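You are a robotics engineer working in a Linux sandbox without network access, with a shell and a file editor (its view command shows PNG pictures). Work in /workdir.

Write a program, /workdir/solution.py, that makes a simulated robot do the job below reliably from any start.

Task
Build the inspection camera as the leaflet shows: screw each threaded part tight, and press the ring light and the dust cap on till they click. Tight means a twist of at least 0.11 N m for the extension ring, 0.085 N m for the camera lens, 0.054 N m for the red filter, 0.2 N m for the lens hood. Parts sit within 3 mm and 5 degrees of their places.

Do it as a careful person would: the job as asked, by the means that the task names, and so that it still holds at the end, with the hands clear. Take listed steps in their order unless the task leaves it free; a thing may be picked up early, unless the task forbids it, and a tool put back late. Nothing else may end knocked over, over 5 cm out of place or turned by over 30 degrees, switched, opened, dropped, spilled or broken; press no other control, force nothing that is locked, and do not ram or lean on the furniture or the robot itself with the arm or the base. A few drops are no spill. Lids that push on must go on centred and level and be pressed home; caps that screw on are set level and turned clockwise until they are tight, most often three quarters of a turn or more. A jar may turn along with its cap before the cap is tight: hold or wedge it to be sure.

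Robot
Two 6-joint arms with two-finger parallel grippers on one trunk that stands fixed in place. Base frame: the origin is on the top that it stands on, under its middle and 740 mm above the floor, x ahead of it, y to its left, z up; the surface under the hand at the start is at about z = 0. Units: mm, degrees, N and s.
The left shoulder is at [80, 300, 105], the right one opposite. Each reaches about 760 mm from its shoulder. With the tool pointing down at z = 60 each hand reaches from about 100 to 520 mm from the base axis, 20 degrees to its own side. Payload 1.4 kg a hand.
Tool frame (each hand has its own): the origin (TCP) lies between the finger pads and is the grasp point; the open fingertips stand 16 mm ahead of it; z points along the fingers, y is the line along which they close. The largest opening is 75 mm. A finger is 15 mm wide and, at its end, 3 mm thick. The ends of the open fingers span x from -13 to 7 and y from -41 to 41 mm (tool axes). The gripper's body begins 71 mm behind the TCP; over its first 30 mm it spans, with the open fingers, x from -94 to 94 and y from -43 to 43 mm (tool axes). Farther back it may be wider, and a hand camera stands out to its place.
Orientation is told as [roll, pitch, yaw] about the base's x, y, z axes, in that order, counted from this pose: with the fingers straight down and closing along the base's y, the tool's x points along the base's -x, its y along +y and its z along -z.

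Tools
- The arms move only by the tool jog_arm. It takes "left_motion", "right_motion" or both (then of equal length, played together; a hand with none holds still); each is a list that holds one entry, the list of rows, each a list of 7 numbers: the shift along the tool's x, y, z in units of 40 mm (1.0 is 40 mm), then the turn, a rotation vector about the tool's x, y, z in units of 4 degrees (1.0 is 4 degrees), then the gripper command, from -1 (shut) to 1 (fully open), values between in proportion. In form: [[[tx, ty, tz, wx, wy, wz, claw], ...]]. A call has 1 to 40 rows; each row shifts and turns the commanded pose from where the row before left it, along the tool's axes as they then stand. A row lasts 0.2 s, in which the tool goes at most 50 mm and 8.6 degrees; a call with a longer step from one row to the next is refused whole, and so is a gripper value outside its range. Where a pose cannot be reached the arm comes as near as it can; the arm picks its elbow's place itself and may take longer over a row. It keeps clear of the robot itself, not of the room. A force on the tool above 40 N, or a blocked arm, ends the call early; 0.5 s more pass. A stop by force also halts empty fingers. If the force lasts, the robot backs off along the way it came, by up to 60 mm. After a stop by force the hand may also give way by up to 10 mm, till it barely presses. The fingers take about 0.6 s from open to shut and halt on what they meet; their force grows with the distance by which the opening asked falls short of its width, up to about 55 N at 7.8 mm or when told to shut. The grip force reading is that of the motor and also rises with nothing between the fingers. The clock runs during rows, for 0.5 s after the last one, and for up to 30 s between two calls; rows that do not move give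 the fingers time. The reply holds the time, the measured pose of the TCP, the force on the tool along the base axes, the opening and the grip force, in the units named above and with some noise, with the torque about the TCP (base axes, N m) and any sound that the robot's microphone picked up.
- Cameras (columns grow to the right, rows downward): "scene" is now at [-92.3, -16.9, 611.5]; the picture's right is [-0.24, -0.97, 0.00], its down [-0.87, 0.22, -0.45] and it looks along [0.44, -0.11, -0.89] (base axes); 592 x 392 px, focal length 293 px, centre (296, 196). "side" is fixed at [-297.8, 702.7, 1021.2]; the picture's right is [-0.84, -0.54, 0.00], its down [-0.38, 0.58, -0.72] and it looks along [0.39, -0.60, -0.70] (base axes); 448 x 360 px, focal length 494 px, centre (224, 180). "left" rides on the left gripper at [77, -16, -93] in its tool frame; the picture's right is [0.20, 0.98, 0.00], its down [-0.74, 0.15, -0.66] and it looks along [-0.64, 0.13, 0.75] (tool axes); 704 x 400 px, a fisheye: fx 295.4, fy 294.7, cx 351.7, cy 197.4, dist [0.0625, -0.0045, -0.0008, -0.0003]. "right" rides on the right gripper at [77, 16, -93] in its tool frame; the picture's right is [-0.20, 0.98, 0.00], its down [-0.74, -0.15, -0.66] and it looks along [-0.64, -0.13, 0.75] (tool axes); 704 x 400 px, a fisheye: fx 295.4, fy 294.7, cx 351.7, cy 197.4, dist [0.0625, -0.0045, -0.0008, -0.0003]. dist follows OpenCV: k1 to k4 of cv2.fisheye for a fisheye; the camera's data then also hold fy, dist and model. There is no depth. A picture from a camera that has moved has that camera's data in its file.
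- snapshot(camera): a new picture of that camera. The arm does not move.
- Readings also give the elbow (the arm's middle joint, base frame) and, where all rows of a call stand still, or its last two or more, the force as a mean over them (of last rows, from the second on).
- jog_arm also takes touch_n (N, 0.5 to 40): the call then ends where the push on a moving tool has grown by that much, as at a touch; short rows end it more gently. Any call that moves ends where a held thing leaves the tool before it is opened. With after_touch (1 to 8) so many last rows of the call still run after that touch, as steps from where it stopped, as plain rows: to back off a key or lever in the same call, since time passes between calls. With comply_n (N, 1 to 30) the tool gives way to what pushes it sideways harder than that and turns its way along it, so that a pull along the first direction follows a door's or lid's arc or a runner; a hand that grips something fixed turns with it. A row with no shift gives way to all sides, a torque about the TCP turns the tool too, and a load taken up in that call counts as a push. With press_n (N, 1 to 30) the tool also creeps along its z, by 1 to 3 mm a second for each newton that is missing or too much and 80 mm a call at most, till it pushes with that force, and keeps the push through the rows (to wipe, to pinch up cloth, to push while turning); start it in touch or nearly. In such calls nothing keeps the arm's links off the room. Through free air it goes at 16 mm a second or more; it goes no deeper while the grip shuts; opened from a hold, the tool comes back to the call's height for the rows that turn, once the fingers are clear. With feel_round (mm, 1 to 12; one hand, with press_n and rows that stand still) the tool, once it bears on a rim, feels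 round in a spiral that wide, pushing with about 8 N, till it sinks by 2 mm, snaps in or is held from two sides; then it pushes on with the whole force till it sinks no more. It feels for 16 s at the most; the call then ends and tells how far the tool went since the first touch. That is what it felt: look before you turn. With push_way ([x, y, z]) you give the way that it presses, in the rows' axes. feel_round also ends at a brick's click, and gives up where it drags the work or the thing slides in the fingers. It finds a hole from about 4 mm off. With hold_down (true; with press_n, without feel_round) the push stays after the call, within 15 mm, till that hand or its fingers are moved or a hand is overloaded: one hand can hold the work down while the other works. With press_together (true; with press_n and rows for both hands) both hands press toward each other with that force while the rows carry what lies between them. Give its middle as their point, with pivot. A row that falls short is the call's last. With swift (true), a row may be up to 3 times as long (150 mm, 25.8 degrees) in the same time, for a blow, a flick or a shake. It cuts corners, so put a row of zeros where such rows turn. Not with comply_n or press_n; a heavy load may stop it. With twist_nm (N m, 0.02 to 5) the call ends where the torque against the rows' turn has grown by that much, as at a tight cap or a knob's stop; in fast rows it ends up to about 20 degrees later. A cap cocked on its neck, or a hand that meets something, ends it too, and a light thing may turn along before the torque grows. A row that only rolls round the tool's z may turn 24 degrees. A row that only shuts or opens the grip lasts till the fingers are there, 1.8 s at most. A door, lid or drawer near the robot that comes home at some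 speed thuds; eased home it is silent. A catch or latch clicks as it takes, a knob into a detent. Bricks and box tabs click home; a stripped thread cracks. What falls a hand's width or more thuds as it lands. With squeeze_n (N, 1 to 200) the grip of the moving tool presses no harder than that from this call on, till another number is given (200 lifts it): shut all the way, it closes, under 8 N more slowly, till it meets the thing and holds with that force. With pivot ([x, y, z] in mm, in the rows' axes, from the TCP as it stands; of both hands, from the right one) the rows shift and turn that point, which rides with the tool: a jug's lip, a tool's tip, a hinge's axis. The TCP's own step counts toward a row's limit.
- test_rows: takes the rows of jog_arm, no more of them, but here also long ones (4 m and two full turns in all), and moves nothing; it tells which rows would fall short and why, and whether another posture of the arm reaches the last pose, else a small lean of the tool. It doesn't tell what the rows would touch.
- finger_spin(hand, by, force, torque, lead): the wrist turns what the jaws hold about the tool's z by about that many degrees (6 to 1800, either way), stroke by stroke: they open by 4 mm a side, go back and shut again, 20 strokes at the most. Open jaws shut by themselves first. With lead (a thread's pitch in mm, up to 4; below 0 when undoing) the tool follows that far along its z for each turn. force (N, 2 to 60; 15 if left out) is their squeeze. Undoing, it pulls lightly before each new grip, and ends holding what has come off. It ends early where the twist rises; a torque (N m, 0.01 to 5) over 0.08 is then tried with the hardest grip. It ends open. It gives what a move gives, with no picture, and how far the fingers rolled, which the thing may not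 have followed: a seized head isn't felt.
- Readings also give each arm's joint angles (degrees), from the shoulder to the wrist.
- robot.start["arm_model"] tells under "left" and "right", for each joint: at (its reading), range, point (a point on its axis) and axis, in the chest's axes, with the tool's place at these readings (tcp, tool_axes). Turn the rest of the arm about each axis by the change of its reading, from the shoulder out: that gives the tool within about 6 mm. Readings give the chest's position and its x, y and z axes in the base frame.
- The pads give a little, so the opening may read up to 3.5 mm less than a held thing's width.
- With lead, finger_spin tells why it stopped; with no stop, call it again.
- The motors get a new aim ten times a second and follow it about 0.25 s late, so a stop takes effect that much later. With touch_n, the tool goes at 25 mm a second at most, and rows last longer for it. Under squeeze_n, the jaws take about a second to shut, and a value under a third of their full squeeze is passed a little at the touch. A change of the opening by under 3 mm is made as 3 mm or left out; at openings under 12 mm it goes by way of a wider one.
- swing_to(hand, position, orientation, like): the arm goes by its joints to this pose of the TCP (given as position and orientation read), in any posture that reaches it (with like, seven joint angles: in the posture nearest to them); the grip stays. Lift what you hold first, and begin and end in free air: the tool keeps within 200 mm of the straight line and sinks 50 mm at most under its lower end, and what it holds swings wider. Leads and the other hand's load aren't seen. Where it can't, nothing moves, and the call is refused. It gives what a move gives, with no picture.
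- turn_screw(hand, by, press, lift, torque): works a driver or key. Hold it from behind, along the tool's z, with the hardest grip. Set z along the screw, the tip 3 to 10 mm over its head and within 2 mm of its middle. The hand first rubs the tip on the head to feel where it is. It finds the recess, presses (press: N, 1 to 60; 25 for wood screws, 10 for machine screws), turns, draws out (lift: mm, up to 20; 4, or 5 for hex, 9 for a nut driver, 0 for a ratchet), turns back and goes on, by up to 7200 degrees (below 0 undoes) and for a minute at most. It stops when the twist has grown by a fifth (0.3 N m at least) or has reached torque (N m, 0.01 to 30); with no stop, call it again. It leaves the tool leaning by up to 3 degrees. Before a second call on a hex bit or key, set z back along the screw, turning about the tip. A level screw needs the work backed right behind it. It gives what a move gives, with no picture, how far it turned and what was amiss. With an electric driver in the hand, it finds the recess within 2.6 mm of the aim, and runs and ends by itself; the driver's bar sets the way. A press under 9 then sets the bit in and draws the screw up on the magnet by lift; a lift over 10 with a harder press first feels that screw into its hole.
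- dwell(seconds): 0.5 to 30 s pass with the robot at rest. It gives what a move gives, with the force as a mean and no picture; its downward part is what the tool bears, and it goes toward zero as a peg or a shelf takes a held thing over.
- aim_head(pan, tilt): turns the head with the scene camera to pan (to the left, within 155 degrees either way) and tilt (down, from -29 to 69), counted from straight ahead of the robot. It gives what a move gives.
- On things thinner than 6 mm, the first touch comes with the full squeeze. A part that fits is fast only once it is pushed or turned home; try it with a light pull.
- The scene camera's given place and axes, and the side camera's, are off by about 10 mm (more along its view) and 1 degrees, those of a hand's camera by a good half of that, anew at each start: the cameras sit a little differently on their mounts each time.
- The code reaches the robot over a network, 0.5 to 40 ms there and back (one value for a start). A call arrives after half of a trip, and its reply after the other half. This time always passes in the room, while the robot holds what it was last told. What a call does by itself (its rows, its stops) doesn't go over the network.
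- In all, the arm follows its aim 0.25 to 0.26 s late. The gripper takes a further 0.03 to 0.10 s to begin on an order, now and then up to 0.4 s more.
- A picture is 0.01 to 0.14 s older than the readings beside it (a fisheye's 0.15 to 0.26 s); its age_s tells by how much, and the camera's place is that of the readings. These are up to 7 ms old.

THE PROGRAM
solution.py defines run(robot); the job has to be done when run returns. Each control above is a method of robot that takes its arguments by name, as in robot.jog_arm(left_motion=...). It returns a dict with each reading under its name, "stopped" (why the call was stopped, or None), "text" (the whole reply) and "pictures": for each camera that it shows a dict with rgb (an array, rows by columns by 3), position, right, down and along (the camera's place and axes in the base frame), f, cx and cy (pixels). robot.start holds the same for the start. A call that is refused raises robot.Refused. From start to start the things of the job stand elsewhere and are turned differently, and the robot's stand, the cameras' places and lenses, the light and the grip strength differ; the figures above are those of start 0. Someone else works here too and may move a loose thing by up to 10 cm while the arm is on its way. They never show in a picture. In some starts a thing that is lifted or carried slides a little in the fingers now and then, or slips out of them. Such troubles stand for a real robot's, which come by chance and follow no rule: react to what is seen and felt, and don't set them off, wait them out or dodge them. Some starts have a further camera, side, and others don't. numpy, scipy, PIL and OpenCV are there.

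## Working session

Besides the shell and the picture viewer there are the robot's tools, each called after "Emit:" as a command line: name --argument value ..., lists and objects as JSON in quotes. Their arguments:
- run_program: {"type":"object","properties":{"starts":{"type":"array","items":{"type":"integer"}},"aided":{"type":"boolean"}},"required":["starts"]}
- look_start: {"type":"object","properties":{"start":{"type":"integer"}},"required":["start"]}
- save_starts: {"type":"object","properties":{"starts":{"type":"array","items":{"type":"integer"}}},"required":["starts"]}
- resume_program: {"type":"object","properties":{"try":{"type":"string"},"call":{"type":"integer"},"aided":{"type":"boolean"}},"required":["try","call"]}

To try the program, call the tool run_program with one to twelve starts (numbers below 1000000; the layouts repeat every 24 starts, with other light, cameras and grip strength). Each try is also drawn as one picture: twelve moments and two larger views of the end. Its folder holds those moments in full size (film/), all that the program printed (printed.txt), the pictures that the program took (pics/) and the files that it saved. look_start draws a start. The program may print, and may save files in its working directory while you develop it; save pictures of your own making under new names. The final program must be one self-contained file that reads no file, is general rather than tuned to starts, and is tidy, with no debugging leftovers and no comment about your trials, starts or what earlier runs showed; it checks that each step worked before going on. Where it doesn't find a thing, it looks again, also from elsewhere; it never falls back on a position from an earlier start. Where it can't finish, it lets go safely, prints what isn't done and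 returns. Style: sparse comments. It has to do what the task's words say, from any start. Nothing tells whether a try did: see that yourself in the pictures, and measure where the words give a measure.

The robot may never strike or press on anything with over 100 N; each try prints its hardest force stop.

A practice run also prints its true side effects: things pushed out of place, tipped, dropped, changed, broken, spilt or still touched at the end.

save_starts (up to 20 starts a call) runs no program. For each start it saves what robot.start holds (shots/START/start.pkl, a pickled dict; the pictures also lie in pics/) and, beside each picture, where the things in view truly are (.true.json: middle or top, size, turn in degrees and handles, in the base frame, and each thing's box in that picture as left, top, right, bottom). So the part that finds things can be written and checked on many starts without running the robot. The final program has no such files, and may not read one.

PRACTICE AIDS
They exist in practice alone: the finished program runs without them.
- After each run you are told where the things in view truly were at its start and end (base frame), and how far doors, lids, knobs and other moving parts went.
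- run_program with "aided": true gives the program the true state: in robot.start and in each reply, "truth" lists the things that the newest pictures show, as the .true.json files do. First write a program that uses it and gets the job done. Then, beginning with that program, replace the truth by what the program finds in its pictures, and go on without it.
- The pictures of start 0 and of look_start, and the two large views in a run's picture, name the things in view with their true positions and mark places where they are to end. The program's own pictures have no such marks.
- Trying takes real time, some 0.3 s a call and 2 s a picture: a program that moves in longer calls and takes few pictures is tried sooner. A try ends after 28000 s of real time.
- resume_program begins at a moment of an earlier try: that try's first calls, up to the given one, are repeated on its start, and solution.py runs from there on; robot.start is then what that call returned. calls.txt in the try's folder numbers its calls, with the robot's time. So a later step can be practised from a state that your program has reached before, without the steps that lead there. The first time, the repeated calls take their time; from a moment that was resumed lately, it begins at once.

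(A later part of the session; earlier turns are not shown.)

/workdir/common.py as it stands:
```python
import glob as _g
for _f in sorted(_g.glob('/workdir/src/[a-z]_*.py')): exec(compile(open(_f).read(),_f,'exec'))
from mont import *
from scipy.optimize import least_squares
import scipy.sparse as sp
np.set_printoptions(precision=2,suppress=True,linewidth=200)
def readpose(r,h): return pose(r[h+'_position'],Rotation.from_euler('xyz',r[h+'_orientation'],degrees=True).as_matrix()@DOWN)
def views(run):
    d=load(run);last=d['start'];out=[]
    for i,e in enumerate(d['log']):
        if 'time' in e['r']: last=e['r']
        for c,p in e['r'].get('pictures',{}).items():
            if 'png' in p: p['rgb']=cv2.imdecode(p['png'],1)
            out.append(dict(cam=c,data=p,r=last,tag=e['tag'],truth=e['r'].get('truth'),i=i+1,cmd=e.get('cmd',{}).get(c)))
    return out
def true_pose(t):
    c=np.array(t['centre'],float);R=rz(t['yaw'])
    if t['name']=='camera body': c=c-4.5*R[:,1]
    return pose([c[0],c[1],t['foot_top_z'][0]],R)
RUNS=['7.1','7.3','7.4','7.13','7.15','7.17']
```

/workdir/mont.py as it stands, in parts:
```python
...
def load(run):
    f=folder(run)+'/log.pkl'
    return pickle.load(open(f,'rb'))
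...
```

```bash
cd /workdir; cat src/h_job.py
```

```text
# ---------------------------------------------------------------- the job

STROKE = 108.0


def jaw_gap(part):
    return min(WIDEST, part.width + 24)


class Job(Bench):
    def __init__(self, robot):
        super().__init__(robot)
        self.active, self.surveyed = None, []

    def travel(self, arm, position, roll):
        if self.active not in (None, arm):
            self.retire()
        self.active = arm
        points = load_points(arm.holding) if arm.holding else hand_points(max(arm.width, arm.opening))
        if not arm.follow(Space(self, arm, points).route(position, roll)):
            raise Trouble('the arm was stopped on its way')

    def retire(self):
        arm = self.active
        if arm:
            self.travel(arm, [230, 430 * SIDE[arm.hand], 140], 0)
            self.park(arm)
        self.active = None

    def best_roll(self, arm, part, T, opening, liked=STROKE):
        """The roll at which the hand has most room round a part standing at T, or None."""
        space, place = Space(self, arm, hand_points(opening), [part]), T[:3, 3]
        rolls = np.arange(-STROKE, STROKE + 1, 12)
        if part is BODY:
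            rolls = wrap(heading(T[:3, 1]) - heading(place - arm.foot) + np.arange(0, 360, 90))
        heights = part.grip + FINGERTIP + np.array([0, 25, max(50, part.height + 10)])
        scores = [(min(room, 16) - abs(roll - liked) / 100, roll) for roll in rolls
                  for room in [space.least(place, heights, [roll])] if room > 3]
        return max(scores)[1] if scores else None

    def hover_height(self, arm, place, roll, wanted):
        return next((z for z in np.arange(wanted, 50, -4.0)
                     if joint_room(arm.joints(arm.upright([*place[:2], z], roll))) > 3.5), 50)

    def survey(self, arm):
        """Looks at one part from three sides, which shows how the arm's readings are off."""
        if arm in self.surveyed:
            return
        self.surveyed.append(arm)
        space, rolls = Space(self, arm, hand_points(WIDEST)), (0, -90, 90)
        part = min(self.placed, key=lambda p: abs(length(self.place_of(p) - arm.foot) - 270)
                   - 20 * min(space.least(self.place_of(p), [105], rolls), 20))
        for roll, z in zip(rolls, (125, 100, 100)):
            if space.least(self.place_of(part), [z], [roll]) > 12:
                self.travel(arm, self.place_of(part) + z * UP, roll)
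                self.look(arm, part)

    def pick(self, arm, part):
        self.survey(arm)
        for _ in range(5):
            place = self.place_of(part)
            roll = self.best_roll(arm, part, self.belief.pose(part), jaw_gap(part))
            if roll is None:
                raise Trouble(f'the {arm.hand} hand has no room at the {part.name}')
            arm.width, hover = jaw_gap(part), self.hover_height(arm, place, roll, max(90, part.height + 45))
            self.travel(arm, [*place[:2], hover], roll)
            if self.come_down(arm, part, roll):
                break
            arm.move(arm.upright([*arm.tool()[:2, 3], hover], roll))
            if not self.look(arm, part, 125):
                raise Lost(part)
        else:
            raise Trouble(f'the {part.name} keeps moving')
        arm.grip(0, 200 if part is BODY else 45)
        if abs(arm.opening + 1 - part.width) > 3:
            log('bad grip', arm.opening)
            arm.grip(jaw_gap(part))
            arm.move(arm.upright([*arm.tool()[:2, 3], hover], roll))
            raise Lost(part)

        def in_hand():
            T = inverse(arm.tool()) @ self.belief.pose(part)
            return pose(T[:3, 3] * [1, 0, 1], ry(np.degrees(-T[0, 2])) @ DOWN)

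        kept = np.array([1, 0, 1, 0, 1, 0])
        self.belief.derive(part, in_hand, arm.keys + [part], kept, 0.25 + 0.25 * kept)
        arm.holding = part
        log('picked', part.name, arm.hand, roll, arm.opening, self.belief.pose(part)[:3, 3] - (part.grip + FINGERTIP) * UP)
        arm.move(arm.upright([*arm.tool()[:2, 3], min(hover, part.grip + FINGERTIP + 30)], roll), 10)

    def come_down(self, arm, part, roll):
        """Lowers the open hand round the part, looking on the way; False if the part has left."""
        def in_place():
            return self.look(arm, part) and length((self.place_of(part) - arm.tool()[:3, 3])[:2]) < slack

        def goal(height):
            place, T = self.place_of(part), self.belief.pose(part)
            turn = wrap(heading(T[:3, 1]) - heading(place - arm.foot) - roll, 90) if part is BODY else 0
            return arm.upright(place + (height + FINGERTIP) * UP, roll + turn)

        slack = 25
        if not in_place():
            return False
        arm.move(goal(part.height + 7), 12)
        arm.settle(goal(part.height + 7), across=2, along=3)
        slack = 6
        if not in_place():
            return False
        arm.move(goal(part.grip + 1), 6)
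        if not in_place():
            return False
        arm.settle(goal(part.grip), across=1.0)
        return True

    def carrying(self, arm, place, roll):
        """The tool pose that stands the held part upright with its foot at place."""
        held = self.belief.pose(arm.holding)
        return pose(place, rz(heading((arm.upright(place, roll) @ held)[:3, 0]))) @ inverse(held)

    def foot(self, arm):
        return apply(arm.tool(), self.belief.pose(arm.holding)[:3, 3])

    def set_down(self, arm, place, roll):
        part = arm.holding
        self.travel(arm, [*place[:2], self.hover_height(arm, place, roll, part.grip + FINGERTIP + 30)], roll)
        self.look(arm, part)
        arm.move(self.carrying(arm, np.r_[place[:2], 6], roll), 10)
        arm.move(self.carrying(arm, np.r_[place[:2], -1], roll), 2, push=3 * (part is BODY))
        arm.follow([arm.tool()], push=6)

        def on_table():
            T = arm.tool() @ self.belief.pose(part)
            return pose(T[:3, 3] * [1, 1, 0], rz(heading(T[:3, 0])))

        self.belief.derive(part, on_table, arm.keys + [part], ON_TABLE, [1.5, 1.5, 0.1, 0.05, 0.05, 2 * (part is BODY)])
        self.let_go(arm, part, part.height)
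        if not self.look(arm, part):
            raise Lost(part)

    def let_go(self, arm, part, top):
        arm.holding = None
        arm.follow([arm.tool()], rest=1)
        arm.grip(jaw_gap(part))
        place, roll = arm.tool()[:3, 3], arm.roll()
        arm.move(arm.upright([*place[:2], self.hover_height(arm, place, roll, top + FINGERTIP + 16)], roll), 8)

    def present(self, arm, part):
        """Brings the held part over the camera, its foot centred just above the top."""
        top = self.top()
        for _ in range(4):
            place = self.place_of(BODY)
            span = self.stroke(arm, part, place)
            if span is None:
                raise Trouble('the camera body is out of reach')
            roll = span[0]
            wanted = self.carrying(arm, place + (top + 18) * UP, roll)[2, 3]
            self.travel(arm, [*place[:2], self.hover_height(arm, place, roll, wanted)], roll)
            for height in (7, 4, 4):
                if not self.look(arm, BODY) or length(self.place_of(BODY) - place) > 12:
                    break
                goal = self.carrying(arm, self.place_of(BODY) + (top + height) * UP, roll)
                if height > 4:
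                    arm.move(goal, 6)
                else:
                    arm.settle(goal, self.belief.pose(part)[:3, 3], along=1.5)
            else:
                return span
            if not self.look(arm, BODY, 125):
                raise Lost(BODY)
        raise Trouble('the camera body keeps moving')

    def lower(self, arm, part, depth):
        """Lets the held part down to that height, then stirs it under a light push so that it drops in."""
        roll, centre = arm.roll(), self.place_of(BODY)
        st(self, arm, part, 'over')
        arm.move(self.carrying(arm, centre + (self.top() - 2) * UP, roll), 1.5)
        st(self, arm, part, 'down')
        T = arm.tool()
        stir = [pose(rz(60 * k)[:, 0] * radius) @ T for k, radius in enumerate([0, 0.7] + [1.3] * 6 + [0.7, 0])]
        arm.follow(stir, push=4)
        st(self, arm, part, 'stirred')
        if depth < self.top() - 5:
            arm.move(self.carrying(arm, centre + depth * UP, roll), 4)
            st(self, arm, part, 'deep')

    def press_home(self, arm, part):
        arm.grip(0)
        for force in (8, 14, 20, 26, 32):
            arm.follow([arm.tool()], push=force)
            st(self, arm, part, 'press %d' % force)

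    def screw(self, arm, part, first, last):
        arm.grip(0)
        for _ in range(12):
            free = arm.turn(self.place_of(BODY), arm.roll() - last, 6.2, push=9, twist_nm=0.1)
            st(self, arm, part, 'turned')
            if not free and self.tighten(arm, part):
                return
            self.count_on(arm, part, part.seat + 1)
            arm.follow([arm.tool()], rest=1)
            arm.grip(part.width + 16)
            arm.turn(self.place_of(BODY), arm.roll() - first, 8)
            self.belief.loosen(BODY, [1, 1, 0, 0, 0, 3])
            if not self.look(arm, BODY):
                raise Lost(BODY)
            arm.settle(arm.upright(self.place_of(BODY) + (part.seat + 1 + part.grip + FINGERTIP) * UP, first), across=0.9)
            arm.grip(0)
        raise Trouble(f'the {part.name} does not get tight')

    def tighten(self, arm, part):
        """Holds a steady twist on the part until it turns no further; the push keeps the body still."""
        twist = 1.5 * part.twist + 0.13
        push, rolls = 8 + 42 * twist, []
        for _ in range(45):
            centre = arm.tool()[:3, 3]
            way = np.sign(arm.joints(pose(centre, rz(-1)) @ pose(-centre) @ arm.tool()) - arm.q) * [0, 0, 0, 0, 0, 1]
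            arm.send([arm.q + friction(way) + arm.pressing(arm.q, push, twist)] * 4)
            rolls.append(arm.roll())
            st(self, arm, part, '  tight')
            if len(rolls) > 3 and rolls[-4] - rolls[-1] < 0.6:
                return True
        return False

    def count_on(self, arm, part, height):
        arm.holding = None
        if part in self.placed:
            self.placed.remove(part)
        self.stack = [entry for entry in self.stack if entry[0] is not part] + [(part, height)]

    def mount(self, arm, part):
        span = self.present(arm, part)
        self.lower(arm, part, part.seat + 3)
        if part.twist:
            self.screw(arm, part, *span)
        elif part.clicks:
            self.press_home(arm, part)
        else:
            arm.follow([arm.tool()], push=6)
        st(self, arm, part, 'done')
        self.count_on(arm, part, part.seat)
        self.let_go(arm, part, self.top())
        self.belief.loosen(BODY, [1, 1, 0, 0, 0, 3])
        log('MOUNTED', self.look(arm, BODY), tru(part, BODY))

    def missing(self):
        return [part for part in PARTS if part not in self.placed and part not in dict(self.stack[1:])]

    def find(self):
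        """Looks for the parts whose places are unknown: with the head, then with each hand."""
        self.retire()
        for pan, down in ((0, 62), (-35, 58), (35, 58)):
            self.robot.aim_head(pan=pan, tilt=down)
            picture = Picture(self.robot.snapshot(camera=SCENE)['pictures'][SCENE])
            if self.leaflet is None:
                self.leaflet = spot_leaflet(colour_maps(picture), picture, picture.given)[1]
            self.scan(picture, lambda: picture.given @ self.belief.pose(SCENE), [SCENE], self.missing())
            if not self.missing():
                return
        for arm in self.arms:
            for bearing, radius, roll in ((40, 210, 0), (20, 160, 100), (-20, 160, -100), (0, 270, 0), (-45, 270, 0), (-70, 200, -60)):
                side = SIDE[arm.hand]
                try:
                    self.travel(arm, arm.foot + rz(side * bearing) @ [radius, 0, 130], side * roll)
                except Trouble:
                    continue
                picture = arm.snapshot()
                mask_fingers(picture, self.belief.pose(arm.mount), arm.opening)
                self.scan(picture, arm.camera, arm.keys, self.missing())
                if not self.missing():
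                    return
        raise Trouble('not found: ' + ', '.join(part.name for part in self.missing()))

    def stroke(self, arm, part, place):
        """The widest span of rolls in which the arm can fit part to a body at place, highest first."""
        space = Space(self, arm, hand_points(jaw_gap(part)), [BODY, part])
        above = max(other.seat + other.height for other in PARTS[:PARTS.index(part)])
        low, high = (z + part.grip + FINGERTIP for z in (part.seat, above + 14))
        spans = [[]]
        for roll in np.arange(STROKE, -STROKE - 1, -18):
            if space.least(place, [low, low + 4] if spans[-1] else [low, high], [roll]) > 0:
                spans[-1].append(roll)
            else:
                spans.append([])
        span = max(spans, key=len)
        return (span[0], span[-1]) if len(span) > 5 * bool(part.twist) else None

    def can_pick(self, arm, part, place):
        return self.best_roll(arm, part, pose(place, self.belief.pose(part)[:3, :3]), jaw_gap(part)) is not None

    def free_places(self, part, gap):
        others = [other for other in self.placed if other is not part]
        return [place for place in TABLE[125:231:8, 160:411:8].reshape(-1, 3)
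                if all(length(place - self.place_of(other)) > part.reach + other.reach + gap for other in others)]

    def carry(self, part, places):
        """Takes part to the first of the places where one hand can put it."""
        pickers = [arm for arm in self.arms if self.can_pick(arm, part, self.place_of(part))]
        for place in places:
            for arm in sorted(pickers, key=lambda arm: length(self.place_of(part) - arm.foot)):
                roll = self.best_roll(arm, part, pose(place), jaw_gap(part))
                if roll is not None:
                    self.pick(arm, part)
                    roll = self.best_roll(arm, part, pose(place, arm.tool()[:3, :3]), jaw_gap(part), arm.roll()) or roll
                    self.set_down(arm, place, roll)
                    log('carried', part.name, arm.hand, place)
                    return
        raise Trouble(f'there is no way to bring the {part.name} nearer')

    def seat_body(self, must_move=False):
        """Moves the body to where the hands work well and the fewest parts need handing over."""
        here, todo = self.place_of(BODY), [part for part in self.placed if part is not BODY]

        def cost(place):
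            reach = {arm: length(place - arm.foot) for arm in self.arms}
            builders = [arm for arm in self.arms if 170 < reach[arm] < 355]
            handed = sum(all(length(self.place_of(part) - arm.foot) > 440 for arm in builders) for part in todo)
            return handed + 10 * (not builders) + (length(place - here) > 1) + length(place - here) / 400

        places = sorted(self.free_places(BODY, 12) + [here] * (not must_move), key=cost)
        if places[0] is not here:
            self.carry(BODY, (place for place in places if length(place - here) > 15
                              and any(all(self.stroke(arm, part, place) for part in todo) for arm in self.arms)))

    def advance(self, part):
        """One step toward having part on the camera."""
        if self.missing():
            self.find()
        builders = [arm for arm in self.arms if self.stroke(arm, part, self.place_of(BODY))]
        able = [arm for arm in builders if self.can_pick(arm, part, self.place_of(part))]
        if not builders:
            self.seat_body(must_move=True)
        elif not able:
            places = [place for place in self.free_places(part, 25) if min(length(place - arm.foot) for arm in builders) < 410]
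            places.sort(key=lambda place: length(place - self.place_of(part)))
            self.carry(part, (place for place in places if any(self.can_pick(arm, part, place) for arm in builders)))
        else:
            arm = min(able, key=lambda arm: length(self.place_of(part) - arm.foot) + length(self.place_of(BODY) - arm.foot))
            self.pick(arm, part)
            self.mount(arm, part)

    def recover(self, trouble):
        arm = self.active
        if isinstance(trouble, Lost) and trouble.part in self.placed:
            self.placed.remove(trouble.part)
        if arm and arm.holding:
            part, here = arm.holding, arm.tool()[:3, 3] * [1, 1, 0]
            for place in sorted(self.free_places(part, 25), key=lambda place: abs(length(place - here) - 170 * (BODY not in self.placed))):
                roll = self.best_roll(arm, part, pose(place, arm.tool()[:3, :3]), jaw_gap(part), arm.roll())
                if roll is not None:
                    return self.set_down(arm, place, roll)

    def build(self):
        for arm in self.arms:
            self.park(arm)
            self.find_fingers(arm)
        seated = False
        for part in PARTS[1:]:
            for _ in range(10):
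                if part in dict(self.stack):
                    break
                try:
                    if not seated:
                        self.find()
                        self.seat_body()
                        seated = True
                    self.advance(part)
                except Trouble as trouble:
                    log('TROUBLE', trouble, tru(part, BODY))
                    self.recover(trouble)
            else:
                break
        self.retire()
```

```bash
cd /workdir; ls runs; ls runs/012_start3; cat runs/012_start3/printed.txt | cut -c1-220 | head -90
```

```text
003_start1
004_start1
005_start1
006_start1
007_start1
007_start13
007_start15
007_start17
007_start3
007_start4
008_start1
009_start1
009_start4
010_start1
010_start25
011_start1
012_start3
012_start4
calls.txt
film
film.png
log.pkl
pics
printed.txt
solution.py
c3 fingers 0.88 [0.81 -4.74 0.05 -0.31 0.32 0.53]
c5 fingers 0.88 [0.83 -4.89 -0.15 -0.41 0.32 0.64]
c8 fingers 0.87 [3.97 -2.71 -5.12 0.38 0.11 -0.10]
c10 fingers 0.89 [3.89 -2.54 -5.86 0.42 0.15 -0.17]
c12 spot camera body 0.86
c12 spot extension ring 0.60
c12 spot dust cap 0.97
c12 spot red filter 0.81
c12 spot diffuser ring 0.83
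c12 spot lens hood 0.69
c12 spot ring light 0.66
c12 spot camera lens 0.90
c29 picked extension ring left 108.00 29.70 [-0.08 0.00 -0.35]
c30   ! jog_arm stopped in row 6 (left hand): the held thing left the tool; the commanded pose is now the measured one 
c30 TROUBLE the extension ring is not where it was ring 351,203,0 y-16 t0 | body 143,-59,0 y-84 t0
c34 spot extension ring 0.73
c43 picked extension ring left 108.00 29.70 [-0.34 0.00 1.00]
c63 over [0.4 0.6 50.4] r107.0 F-1,-0,-1 T 0.01 op29.7 d-0.04 ring 148,-53,52 y-75 t0 | body 143,-59,0 y-84 t0
c64 down [-0.8 0.9 46.8] r105.6 F0,0,0 T 0.01 op29.7 d-0.65 ring 147,-53,48 y-76 t0 | body 143,-59,0 y-84 t0
c65 stirred [-0.3 1.4 46.5] r105.4 F-1,1,3 T 0.01 op29.7 d-0.16 ring 147,-52,48 y-76 t0 | body 143,-59,0 y-84 t0
c67 turned [14.4 -10.2 47.2] r-106.5 F2,-3,8 T 0.00 op29.4 d-0.66 ring 147,-75,47 y71 t3 | body 143,-59,0 y-84 t0
c78 turned [-2.7 5.0 59.4] r-107.8 F-0,-2,6 T 0.02 op0.0 d-0.99 ring 158,-142,0 y-60 t180 | body 143,-59,0 y-84 t0
c82 TROUBLE the camera body is not where it was ring 158,-142,0 y-60 t180 | body 144,-59,0 y131 t0
c86 spot camera body 0.16
c88 spot camera body 0.03
c90 spot camera body 0.18
c92 spot camera body 0.19
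c94 spot camera body 0.19
c96 spot camera body 0.20
c98 spot camera body 0.17
c100 spot camera body 0.21
c102 spot camera body 0.21
c106 spot camera body 0.00
c108 spot camera body 0.00
c110 spot camera body 0.09
c112 spot camera body 0.08
c114 spot camera body 0.06
c116 spot camera body 0.00
c116 TROUBLE not found: camera body lens 223,209,0 y4 t0 | body 230,428,72 y138 t2
c120 spot camera body 0.14
c122 spot camera body 0.03
c124 spot camera body 0.19
c126 spot camera body 0.18
c128 spot camera body 0.21
c130 spot camera body 0.21
c132 spot camera body 0.17
c134 spot camera body 0.20
c136 spot camera body 0.21
c140 spot camera body 0.00
c142 spot camera body 0.00
c144 spot camera body 0.09
c146 spot camera body 0.07
c148 spot camera body 0.04
c150 spot camera body 0.00
c150 TROUBLE not found: camera body lens 223,209,0 y4 t0 | body 231,428,72 y138 t1
c154 spot camera body 0.13
c156 spot camera body 0.03
c158 spot camera body 0.18
c160 spot camera body 0.20
c162 spot camera body 0.19
c164 spot camera body 0.20
c166 spot camera body 0.17
c168 spot camera body 0.20
c170 spot camera body 0.21
c174 spot camera body 0.00
c176 spot camera body 0.00
c178 spot camera body 0.09
c180 spot camera body 0.08
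c182 spot camera body 0.06
c184 spot camera body 0.00
c184 TROUBLE not found: camera body lens 223,209,0 y4 t0 | body 231,428,72 y138 t1
c188 spot camera body 0.13
c190 spot camera body 0.03
c192 spot camera body 0.19
c194 spot camera body 0.19
c196 spot camera body 0.20
c198 spot camera body 0.20
c200 spot camera body 0.17
c202 spot camera body 0.21
c204 spot camera body 0.21
c208 spot camera body 0.00
c210 spot camera body 0.00
c212 spot camera body 0.09
c214 spot camera body 0.07
c216 spot camera body 0.06
c218 spot camera body 0.00
c218 TROUBLE not found: camera body lens 223,209,0 y4 t0 | body 230,427,72 y138 t1
c222 spot camera body 0.11
c224 spot camera body 0.04
c226 spot camera body 0.20
```

```bash
cd /workdir; grep -v spot runs/012_start4/printed.txt | cut -c1-220 | head -40; cat fv.py; cat jl.py
```

```text
c3 fingers 0.88 [-0.41 -2.51 -1.91 0.60 0.04 0.14]
c5 fingers 0.88 [-0.46 -2.24 -2.17 0.73 0.06 0.17]
c8 fingers 0.89 [-5.89 5.83 -3.71 -0.20 0.36 -0.34]
c10 fingers 0.89 [-6.13 5.86 -3.58 -0.19 0.48 -0.43]
c26 picked camera body right 117.26 55.70 [0.38 0.00 0.61]
c36 carried camera body right [188.00 -26.00 0.00]
c53 picked extension ring left 108.00 29.70 [0.03 0.00 0.05]
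c62 over [0.1 -0.3 50.6] r108.3 F-0,1,-1 T -0.04 op29.7 d0.00 ring 186,-41,49 y172 t1 | body 182,-40,0 y80 t0
c63 down [-0.4 0.6 49.1] r108.2 F1,-1,3 T 0.03 op29.7 d-0.10 ring 186,-40,48 y172 t1 | body 182,-40,0 y80 t0
c64 stirred [-1.2 0.6 48.7] r108.2 F-1,2,3 T 0.02 op29.7 d-0.01 ring 186,-40,48 y172 t1 | body 182,-40,0 y80 t0
c66 turned [-3.5 0.4 48.0] r-107.5 F1,-2,10 T 0.04 op29.7 d-1.18 ring 184,-39,46 y-43 t0 | body 183,-40,0 y80 t0
c74   ! jog_arm stopped in row 26 (left hand): the torque grew by the amount asked; the commanded pose is now the measured one 
c74 turned [-2.4 4.5 68.1] r-45.4 F0,-1,1 T -0.11 op29.7 d0.00 ring 184,-33,46 y164 t0 | body 184,-33,0 y62 t0
c75   tight [-2.8 3.9 67.2] r-44.8 F-1,1,17 T 0.07 op29.7 d-3.22 ring 184,-33,46 y165 t0 | body 184,-33,0 y63 t0
c76   tight [-3.1 3.8 67.1] r-44.8 F-1,2,18 T -0.01 op29.7 d-2.65 ring 184,-33,46 y165 t0 | body 184,-33,0 y63 t0
c77   tight [-3.1 3.8 67.1] r-44.8 F-1,2,18 T 0.04 op29.7 d-2.76 ring 184,-33,46 y165 t0 | body 184,-33,0 y63 t0
c78   tight [-3.1 3.8 67.2] r-44.8 F-1,3,19 T 0.02 op29.7 d-2.76 ring 184,-33,46 y165 t0 | body 184,-33,0 y63 t0
c78 done [-3.1 3.8 67.2] r-44.8 F-1,3,19 T 0.02 op29.7 d-2.76 ring 184,-33,46 y165 t0 | body 184,-33,0 y63 t0
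c82 MOUNTED True ring 183,-33,46 y166 t0 | body 183,-33,0 y64 t0
Traceback (most recent call last):
  File "solution.py", line 1378, in run
    try: main(REC)
         ~~~~^^^^^
  File "solution.py", line 1385, in main
    job=Job(robot);job.build()
                   ~~~~~~~~~^^
  File "solution.py", line 1328, in build
    self.advance(part)
    ~~~~~~~~~~~~^^^^^^
  File "solution.py", line 1300, in advance
    self.pick(arm, part)
    ~~~~~~~~~^^^^^^^^^^^
  File "solution.py", line 1032, in pick
    if not self.look(arm, part, 125):
           ~~~~~~~~~^^^^^^^^^^^^^^^^
  File "solution.py", line 840, in look
# python3 fv.py RUN calls [cols] [scale] [crop]
from mont import *
d=load(sys.argv[1]);sel=eval(sys.argv[2]);cols=int(sys.argv[3]) if len(sys.argv)>3 else 3;z=float(sys.argv[4]) if len(sys.argv)>4 else 2
crop=eval('np.s_['+(sys.argv[5] if len(sys.argv)>5 else '100:320,240:460')+']')
ims=[];lb=[]
for c in sel:
    e=d['log'][c-1] if c<=len(d['log']) else {'call':''}
    if e['call']!='snapshot': continue
    p=list(e['r']['pictures'].values())[0];im=cv2.imdecode(p['png'],1)[crop]
    im=cv2.resize((255*(im/255.)**.75).astype(np.uint8),None,fx=z,fy=z,interpolation=cv2.INTER_CUBIC);s=str(c)
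    for f in e.get('fits',[]):
        for u in f['uv'][::2]: cv2.circle(im,tuple(np.rint((u-[crop[1].start or 0,crop[0].start or 0]+.5)*z-.5).astype(int).tolist()),1,(255,0,255) if f['taken'] else (255,60,0),-1)
    s+=' '.join(' %s %.2f/%d/%.0f%s'%(f['name'].split()[-1][:4],f['support'],f['count'],f['surprise'],'' if f['taken'] else 'X') for f in e.get('fits',[])[:2])
    ims.append(np.ascontiguousarray(im[::-1,::-1]));lb.append(s)
montage(ims,cols,labels=lb);print(len(ims))
from common import *
def joint_log(run):
    d=load(run);aim={};out=[];q={}
    for i,e in enumerate(d['log']):
        a=e['args'];r=e['r']
        if e['call']=='swing_to' and r:
            h=a['hand'];aim[h]=pose(a['position'],Rotation.from_euler('xyz',a['orientation'],degrees=True).as_matrix()@DOWN);q[h]=joints_for(h,readpose(r,h))
        if e['call']=='jog_arm' and r:
            for h in SIDE:
                if h+'_motion' in a:
                    A=[joints_for(h,aim[h])]
                    for row in a[h+'_motion'][0]: aim[h]=aim[h]@nudge(np.array(row[:6])*[40,40,40,4,4,4]);A.append(joints_for(h,aim[h]))
                    q1=joints_for(h,readpose(r,h));out.append(dict(c=i+1,h=h,A=np.array(A),q0=q[h],q1=q1,r=r,args=a));q[h]=q1
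    return out
if __name__=='__main__':
    for o in joint_log(sys.argv[1]):
        if o['c'] in eval(sys.argv[2]): print(o['c'],len(o['A'])-1,'ask',o['A'][-1]-o['q0'],'moved',o['q1']-o['q0'],'left',o['A'][-1]-o['q1'],o['r'][o['h']+'_position'][2])
```

```bash
cd /workdir; sed -n 40,66p runs/012_start3/calls.txt | cut -c1-100; python3 fv.py 012.3 "range(44,64)" 3 2 "60:320,200:500"
```

```text
40 57.9 s snapshot
41 59.6 s jog_arm
42 61.1 s jog_arm
43 62.8 s jog_arm
44 64.5 s jog_arm
45 69.2 s jog_arm
46 69.2 s snapshot
47 71.2 s jog_arm
48 71.2 s snapshot
49 72.9 s jog_arm
50 74.4 s jog_arm
51 75.9 s jog_arm
52 77.5 s jog_arm
53 79.0 s jog_arm
54 80.5 s jog_arm
55 82.0 s jog_arm
56 82.0 s snapshot
57 83.7 s jog_arm
58 85.2 s jog_arm
59 86.8 s jog_arm
60 88.3 s jog_arm
61 89.8 s jog_arm
62 91.3 s jog_arm
63 92.8 s jog_arm
64 94.5 s jog_arm
65 97.7 s jog_arm
66 98.6 s jog_arm
3
```

View /workdir/v/a.png

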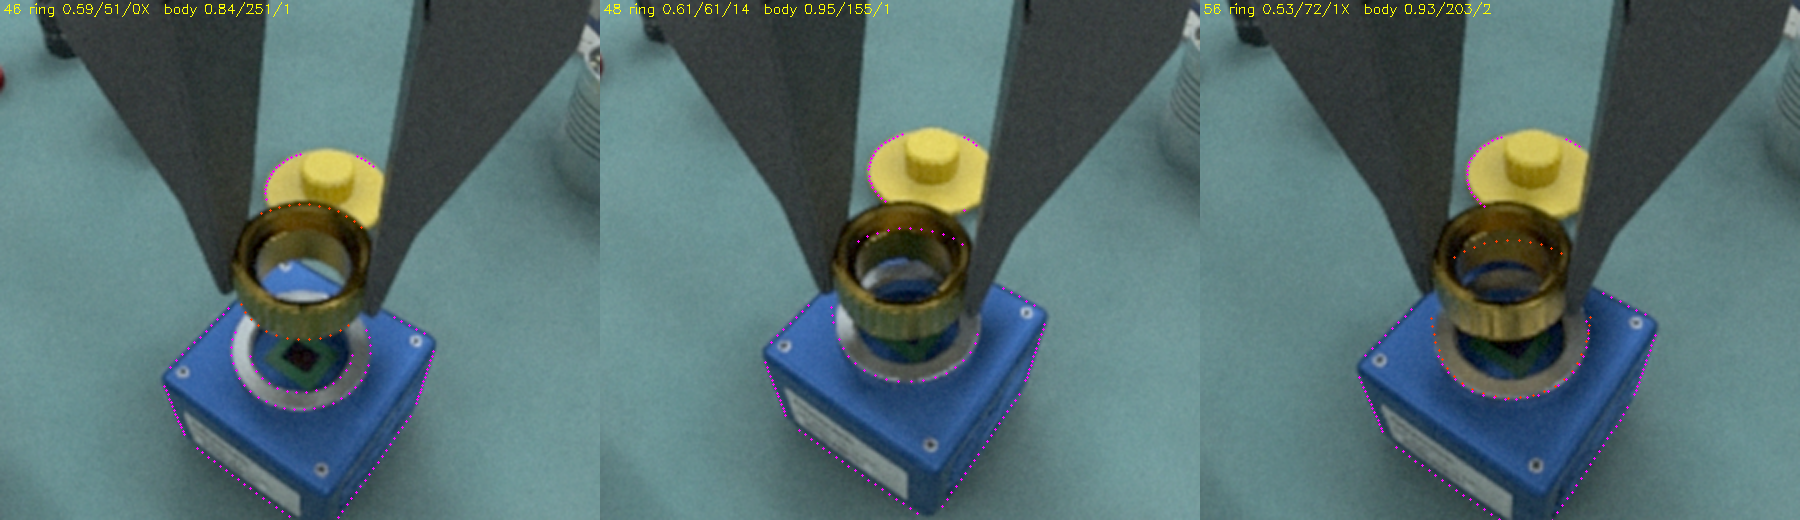

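```bash
cd /workdir; python3 fv.py 012.4 "range(48,100)" 5 1.5 "80:320,230:470"; python3 jl.py 012.4 "range(62,76)" | cut -c1-200
```

```text
9
63 7 ask [-0.21 -0.09  1.57 -2.06 -0.94 -0.08] moved [ 0.01 -0.01  0.31 -0.3  -0.    0.01] left [-0.22 -0.08  1.26 -1.76 -0.94 -0.1 ] 70.7
64 13 ask [-0.    2.   -0.27  1.12  1.09  0.  ] moved [ 0.2   0.14 -0.1   0.21  0.37  0.01] left [-0.2   1.86 -0.18  0.91  0.72 -0.01] 70.0
65 2 ask [-0.2   1.86 -0.18  0.91  0.72 -0.01] moved [0. 0. 0. 0. 0. 0.] left [-0.2   1.86 -0.18  0.91  0.72 -0.01] 70.0
66 39 ask [  12.85   -0.93    4.85   -2.64   -1.78 -203.88] moved [  13.12   -1.84    2.44   -1.86    0.21 -202.71] left [-0.27  0.91  2.41 -0.78 -1.99 -1.18] 66.0
67 2 ask [ 0.   -0.15 -0.15 -0.    0.    0.  ] moved [ 0.07 -0.07 -0.03 -0.02  0.07 -0.02] left [-0.07 -0.08 -0.12  0.02 -0.07  0.02] 66.6
68 2 ask [-0.07 -0.08 -0.12  0.02 -0.07  0.02] moved [ 0.08 -0.03  0.05 -0.05  0.1  -0.02] left [-0.15 -0.06 -0.16  0.06 -0.17  0.04] 66.6
69 33 ask [-13.25   0.82  -2.1    1.06  -0.49 203.12] moved [-13.04   2.42  -2.92   2.44   0.46 202.62] left [-0.21 -1.59  0.82 -1.38 -0.95  0.5 ] 68.5
71 5 ask [-0.27 -1.35  1.54 -1.95 -0.95  1.44] moved [ 0.04 -0.46  1.68 -1.36 -0.61  1.7 ] left [-0.31 -0.89 -0.14 -0.6  -0.35 -0.27] 64.4
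72 5 ask [-0.31 -0.89 -1.02 -0.61  0.7  -1.34] moved [-0.12 -0.01 -0.57  0.06  0.35 -0.99] left [-0.18 -0.88 -0.45 -0.67  0.35 -0.36] 66.6
73 2 ask [-0.18 -0.88 -0.45 -0.67  0.35 -0.36] moved [ 0.08 -0.07  0.08  0.01  0.1  -0.02] left [-0.26 -0.81 -0.52 -0.68  0.25 -0.34] 66.6
74 39 ask [  12.48   -0.83    4.7    -2.53   -2.99 -203.94] moved [  11.31    7.63  -11.13    3.43    0.08 -142.21] left [  1.17  -8.46  15.83  -5.96  -3.07 -61.73] 67.1
75 4 ask [  3.27  -3.82  19.88 -10.2   -1.64 -62.67] moved [ 0.02  0.36 -0.15 -0.03 -0.11  0.52] left [  3.25  -4.18  20.03 -10.18  -1.54 -63.19] 65.5
```

View /workdir/v/a.png

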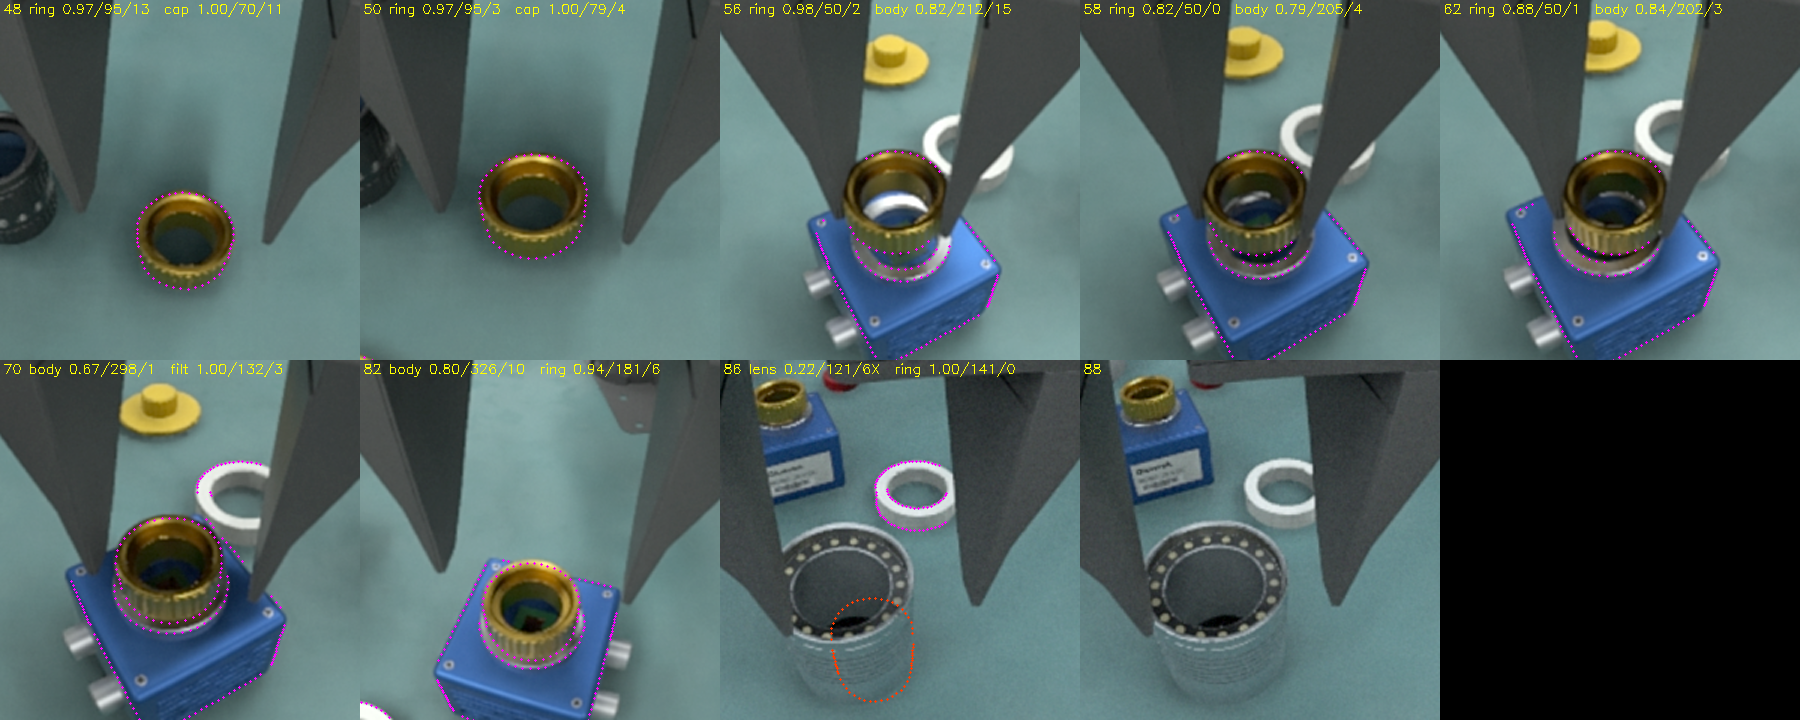

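```bash
cd /workdir; cat common.py | head -60; grep spot runs/012_start4/printed.txt | head -12; cat > t1.py <<'E'
from common import *
d=load('012.4')
for c in (36,53,56,58,62,63,64,66,70,74,82):
    r=d['log'][c-1]['r']
    print(c,d['log'][c-1]['call'],[(t['name'][:8],t['centre'],t['yaw'],t['tilt'],t['foot_top_z']) for t in r.get('truth',[]) if t['name'] in('camera body','extension ring')])
print([t for t in d['start']['truth'] if t['name']=='camera body'])
print([(t['name'],t['centre']) for t in d['start']['truth']])
E
python3 t1.py
```

```text
import glob as _g
for _f in sorted(_g.glob('/workdir/src/[a-z]_*.py')): exec(compile(open(_f).read(),_f,'exec'))
from mont import *
from scipy.optimize import least_squares
import scipy.sparse as sp
np.set_printoptions(precision=2,suppress=True,linewidth=200)
def readpose(r,h): return pose(r[h+'_position'],Rotation.from_euler('xyz',r[h+'_orientation'],degrees=True).as_matrix()@DOWN)
def views(run):
    d=load(run);last=d['start'];out=[]
    for i,e in enumerate(d['log']):
        if 'time' in e['r']: last=e['r']
        for c,p in e['r'].get('pictures',{}).items():
            if 'png' in p: p['rgb']=cv2.imdecode(p['png'],1)
            out.append(dict(cam=c,data=p,r=last,tag=e['tag'],truth=e['r'].get('truth'),i=i+1,cmd=e.get('cmd',{}).get(c)))
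    return out
def true_pose(t):
    c=np.array(t['centre'],float);R=rz(t['yaw'])
    if t['name']=='camera body': c=c-4.5*R[:,1]
    return pose([c[0],c[1],t['foot_top_z'][0]],R)
RUNS=['7.1','7.3','7.4','7.13','7.15','7.17']
c12 spot camera body 0.92
c12 spot extension ring 0.68
c12 spot dust cap 0.96
c12 spot red filter 0.96
c12 spot diffuser ring 0.92
c12 spot lens hood 0.87
c12 spot ring light 0.67
c12 spot camera lens 0.85
36 snapshot [('camera b', [178.0, -39.0, 24.0], 80.0, 0, [0.0, 48.0]), ('extensio', [325.0, 170.0, 8.0], -143.0, 0, [0.0, 16.0])]
53 jog_arm [('camera b', [178.0, -39.0, 24.0], 80.0, 0, [0.0, 48.0]), ('extensio', [325.0, 170.0, 8.0], -143.0, 0, [0.0, 16.0])]
56 snapshot [('camera b', [178.0, -39.0, 24.0], 80.0, 0, [0.0, 48.0]), ('extensio', [178.0, -42.0, 73.0], 172.0, 1, [64.0, 81.0])]
58 snapshot [('camera b', [178.0, -39.0, 24.0], 80.0, 0, [0.0, 48.0]), ('extensio', [182.0, -39.0, 62.0], 171.0, 1, [53.0, 70.0])]
62 snapshot [('camera b', [178.0, -39.0, 24.0], 80.0, 0, [0.0, 48.0]), ('extensio', [186.0, -41.0, 57.0], 172.0, 1, [49.0, 65.0])]
63 jog_arm [('camera b', [178.0, -39.0, 24.0], 80.0, 0, [0.0, 48.0]), ('extensio', [186.0, -40.0, 56.0], 172.0, 1, [48.0, 64.0])]
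64 jog_arm [('camera b', [178.0, -39.0, 24.0], 80.0, 0, [0.0, 48.0]), ('extensio', [186.0, -40.0, 56.0], 172.0, 1, [48.0, 64.0])]
66 jog_arm [('camera b', [179.0, -39.0, 24.0], 80.0, 0, [0.0, 48.0]), ('extensio', [184.0, -39.0, 54.0], -43.0, 0, [46.0, 62.0])]
70 snapshot [('camera b', [179.0, -39.0, 24.0], 80.0, 0, [0.0, 48.0]), ('extensio', [184.0, -39.0, 54.0], -43.0, 0, [46.0, 62.0])]
74 jog_arm [('camera b', [180.0, -31.0, 24.0], 62.0, 0, [0.0, 48.0]), ('extensio', [184.0, -33.0, 54.0], 164.0, 0, [46.0, 62.0])]
82 snapshot [('camera b', [179.0, -31.0, 24.0], 64.0, 0, [0.0, 48.0]), ('extensio', [183.0, -33.0, 54.0], 166.0, 0, [46.0, 62.0])]
[{'name': 'camera body', 'centre': [215.0, -95.0, 24.0], 'size': [56.0, 65.0, 48.0], 'yaw': 80.0, 'tilt': 0, 'foot_top_z': [0.0, 48.0]}]
[('camera body', [215.0, -95.0, 24.0]), ('diffuser ring', [262.0, -1.0, 6.0]), ('extension ring', [325.0, 170.0, 8.0]), ('camera lens', [262.0, 180.0, 19.0]), ('red filter', [118.0, 68.0, 6.0]), ('ring light', [306.0, -96.0, 29.0]), ('lens hood', [332.0, -243.0, 11.0]), ('dust cap', [282.0, 93.0, 10.0]), ('leaflet', [558.0, 42.0, 133.0])]
```

```bash
cd /workdir; python3 fv.py 012.4 "(58,62,70)" 3 4 "90:250,270:430"; sed -n 56,64p runs/012_start4/calls.txt; python3 jl.py 012.4 "range(55,63)" | cut -c1-200
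```

```text
3
56 92.4 s snapshot
57 94.3 s jog_arm
58 94.3 s snapshot
59 96.0 s jog_arm
60 97.6 s jog_arm
61 99.1 s jog_arm
62 99.1 s snapshot
63 101.3 s jog_arm
64 104.4 s jog_arm
55 17 ask [ 45.47  11.87 -23.79  12.38  -0.59   1.26] moved [ 45.22  10.74 -22.44  11.38  -0.59   0.7 ] left [ 0.26  1.13 -1.35  1.   -0.    0.57] 87.2
57 6 ask [-1.77  2.46  1.35 -2.73 -1.48 -3.18] moved [-1.    1.39  0.7  -1.21 -0.11 -2.24] left [-0.77  1.07  0.65 -1.52 -1.37 -0.94] 76.3
59 5 ask [-0.86  0.74  0.67 -1.69 -0.9  -0.59] moved [-0.41  0.36  0.59 -0.88 -0.38 -0.44] left [-0.45  0.38  0.08 -0.81 -0.51 -0.15] 72.0
60 5 ask [ 0.   -0.15 -0.15 -1.16  1.05 -0.  ] moved [ 0.2  -0.08  0.09 -0.53  0.67  0.07] left [-0.2  -0.07 -0.24 -0.64  0.38 -0.07] 71.4
61 5 ask [-0.68 -0.13 -0.88  0.72 -1.08  0.76] moved [-0.38  0.02 -0.05  0.13 -0.56  0.68] left [-0.3  -0.15 -0.83  0.59 -0.52  0.07] 72.0
```

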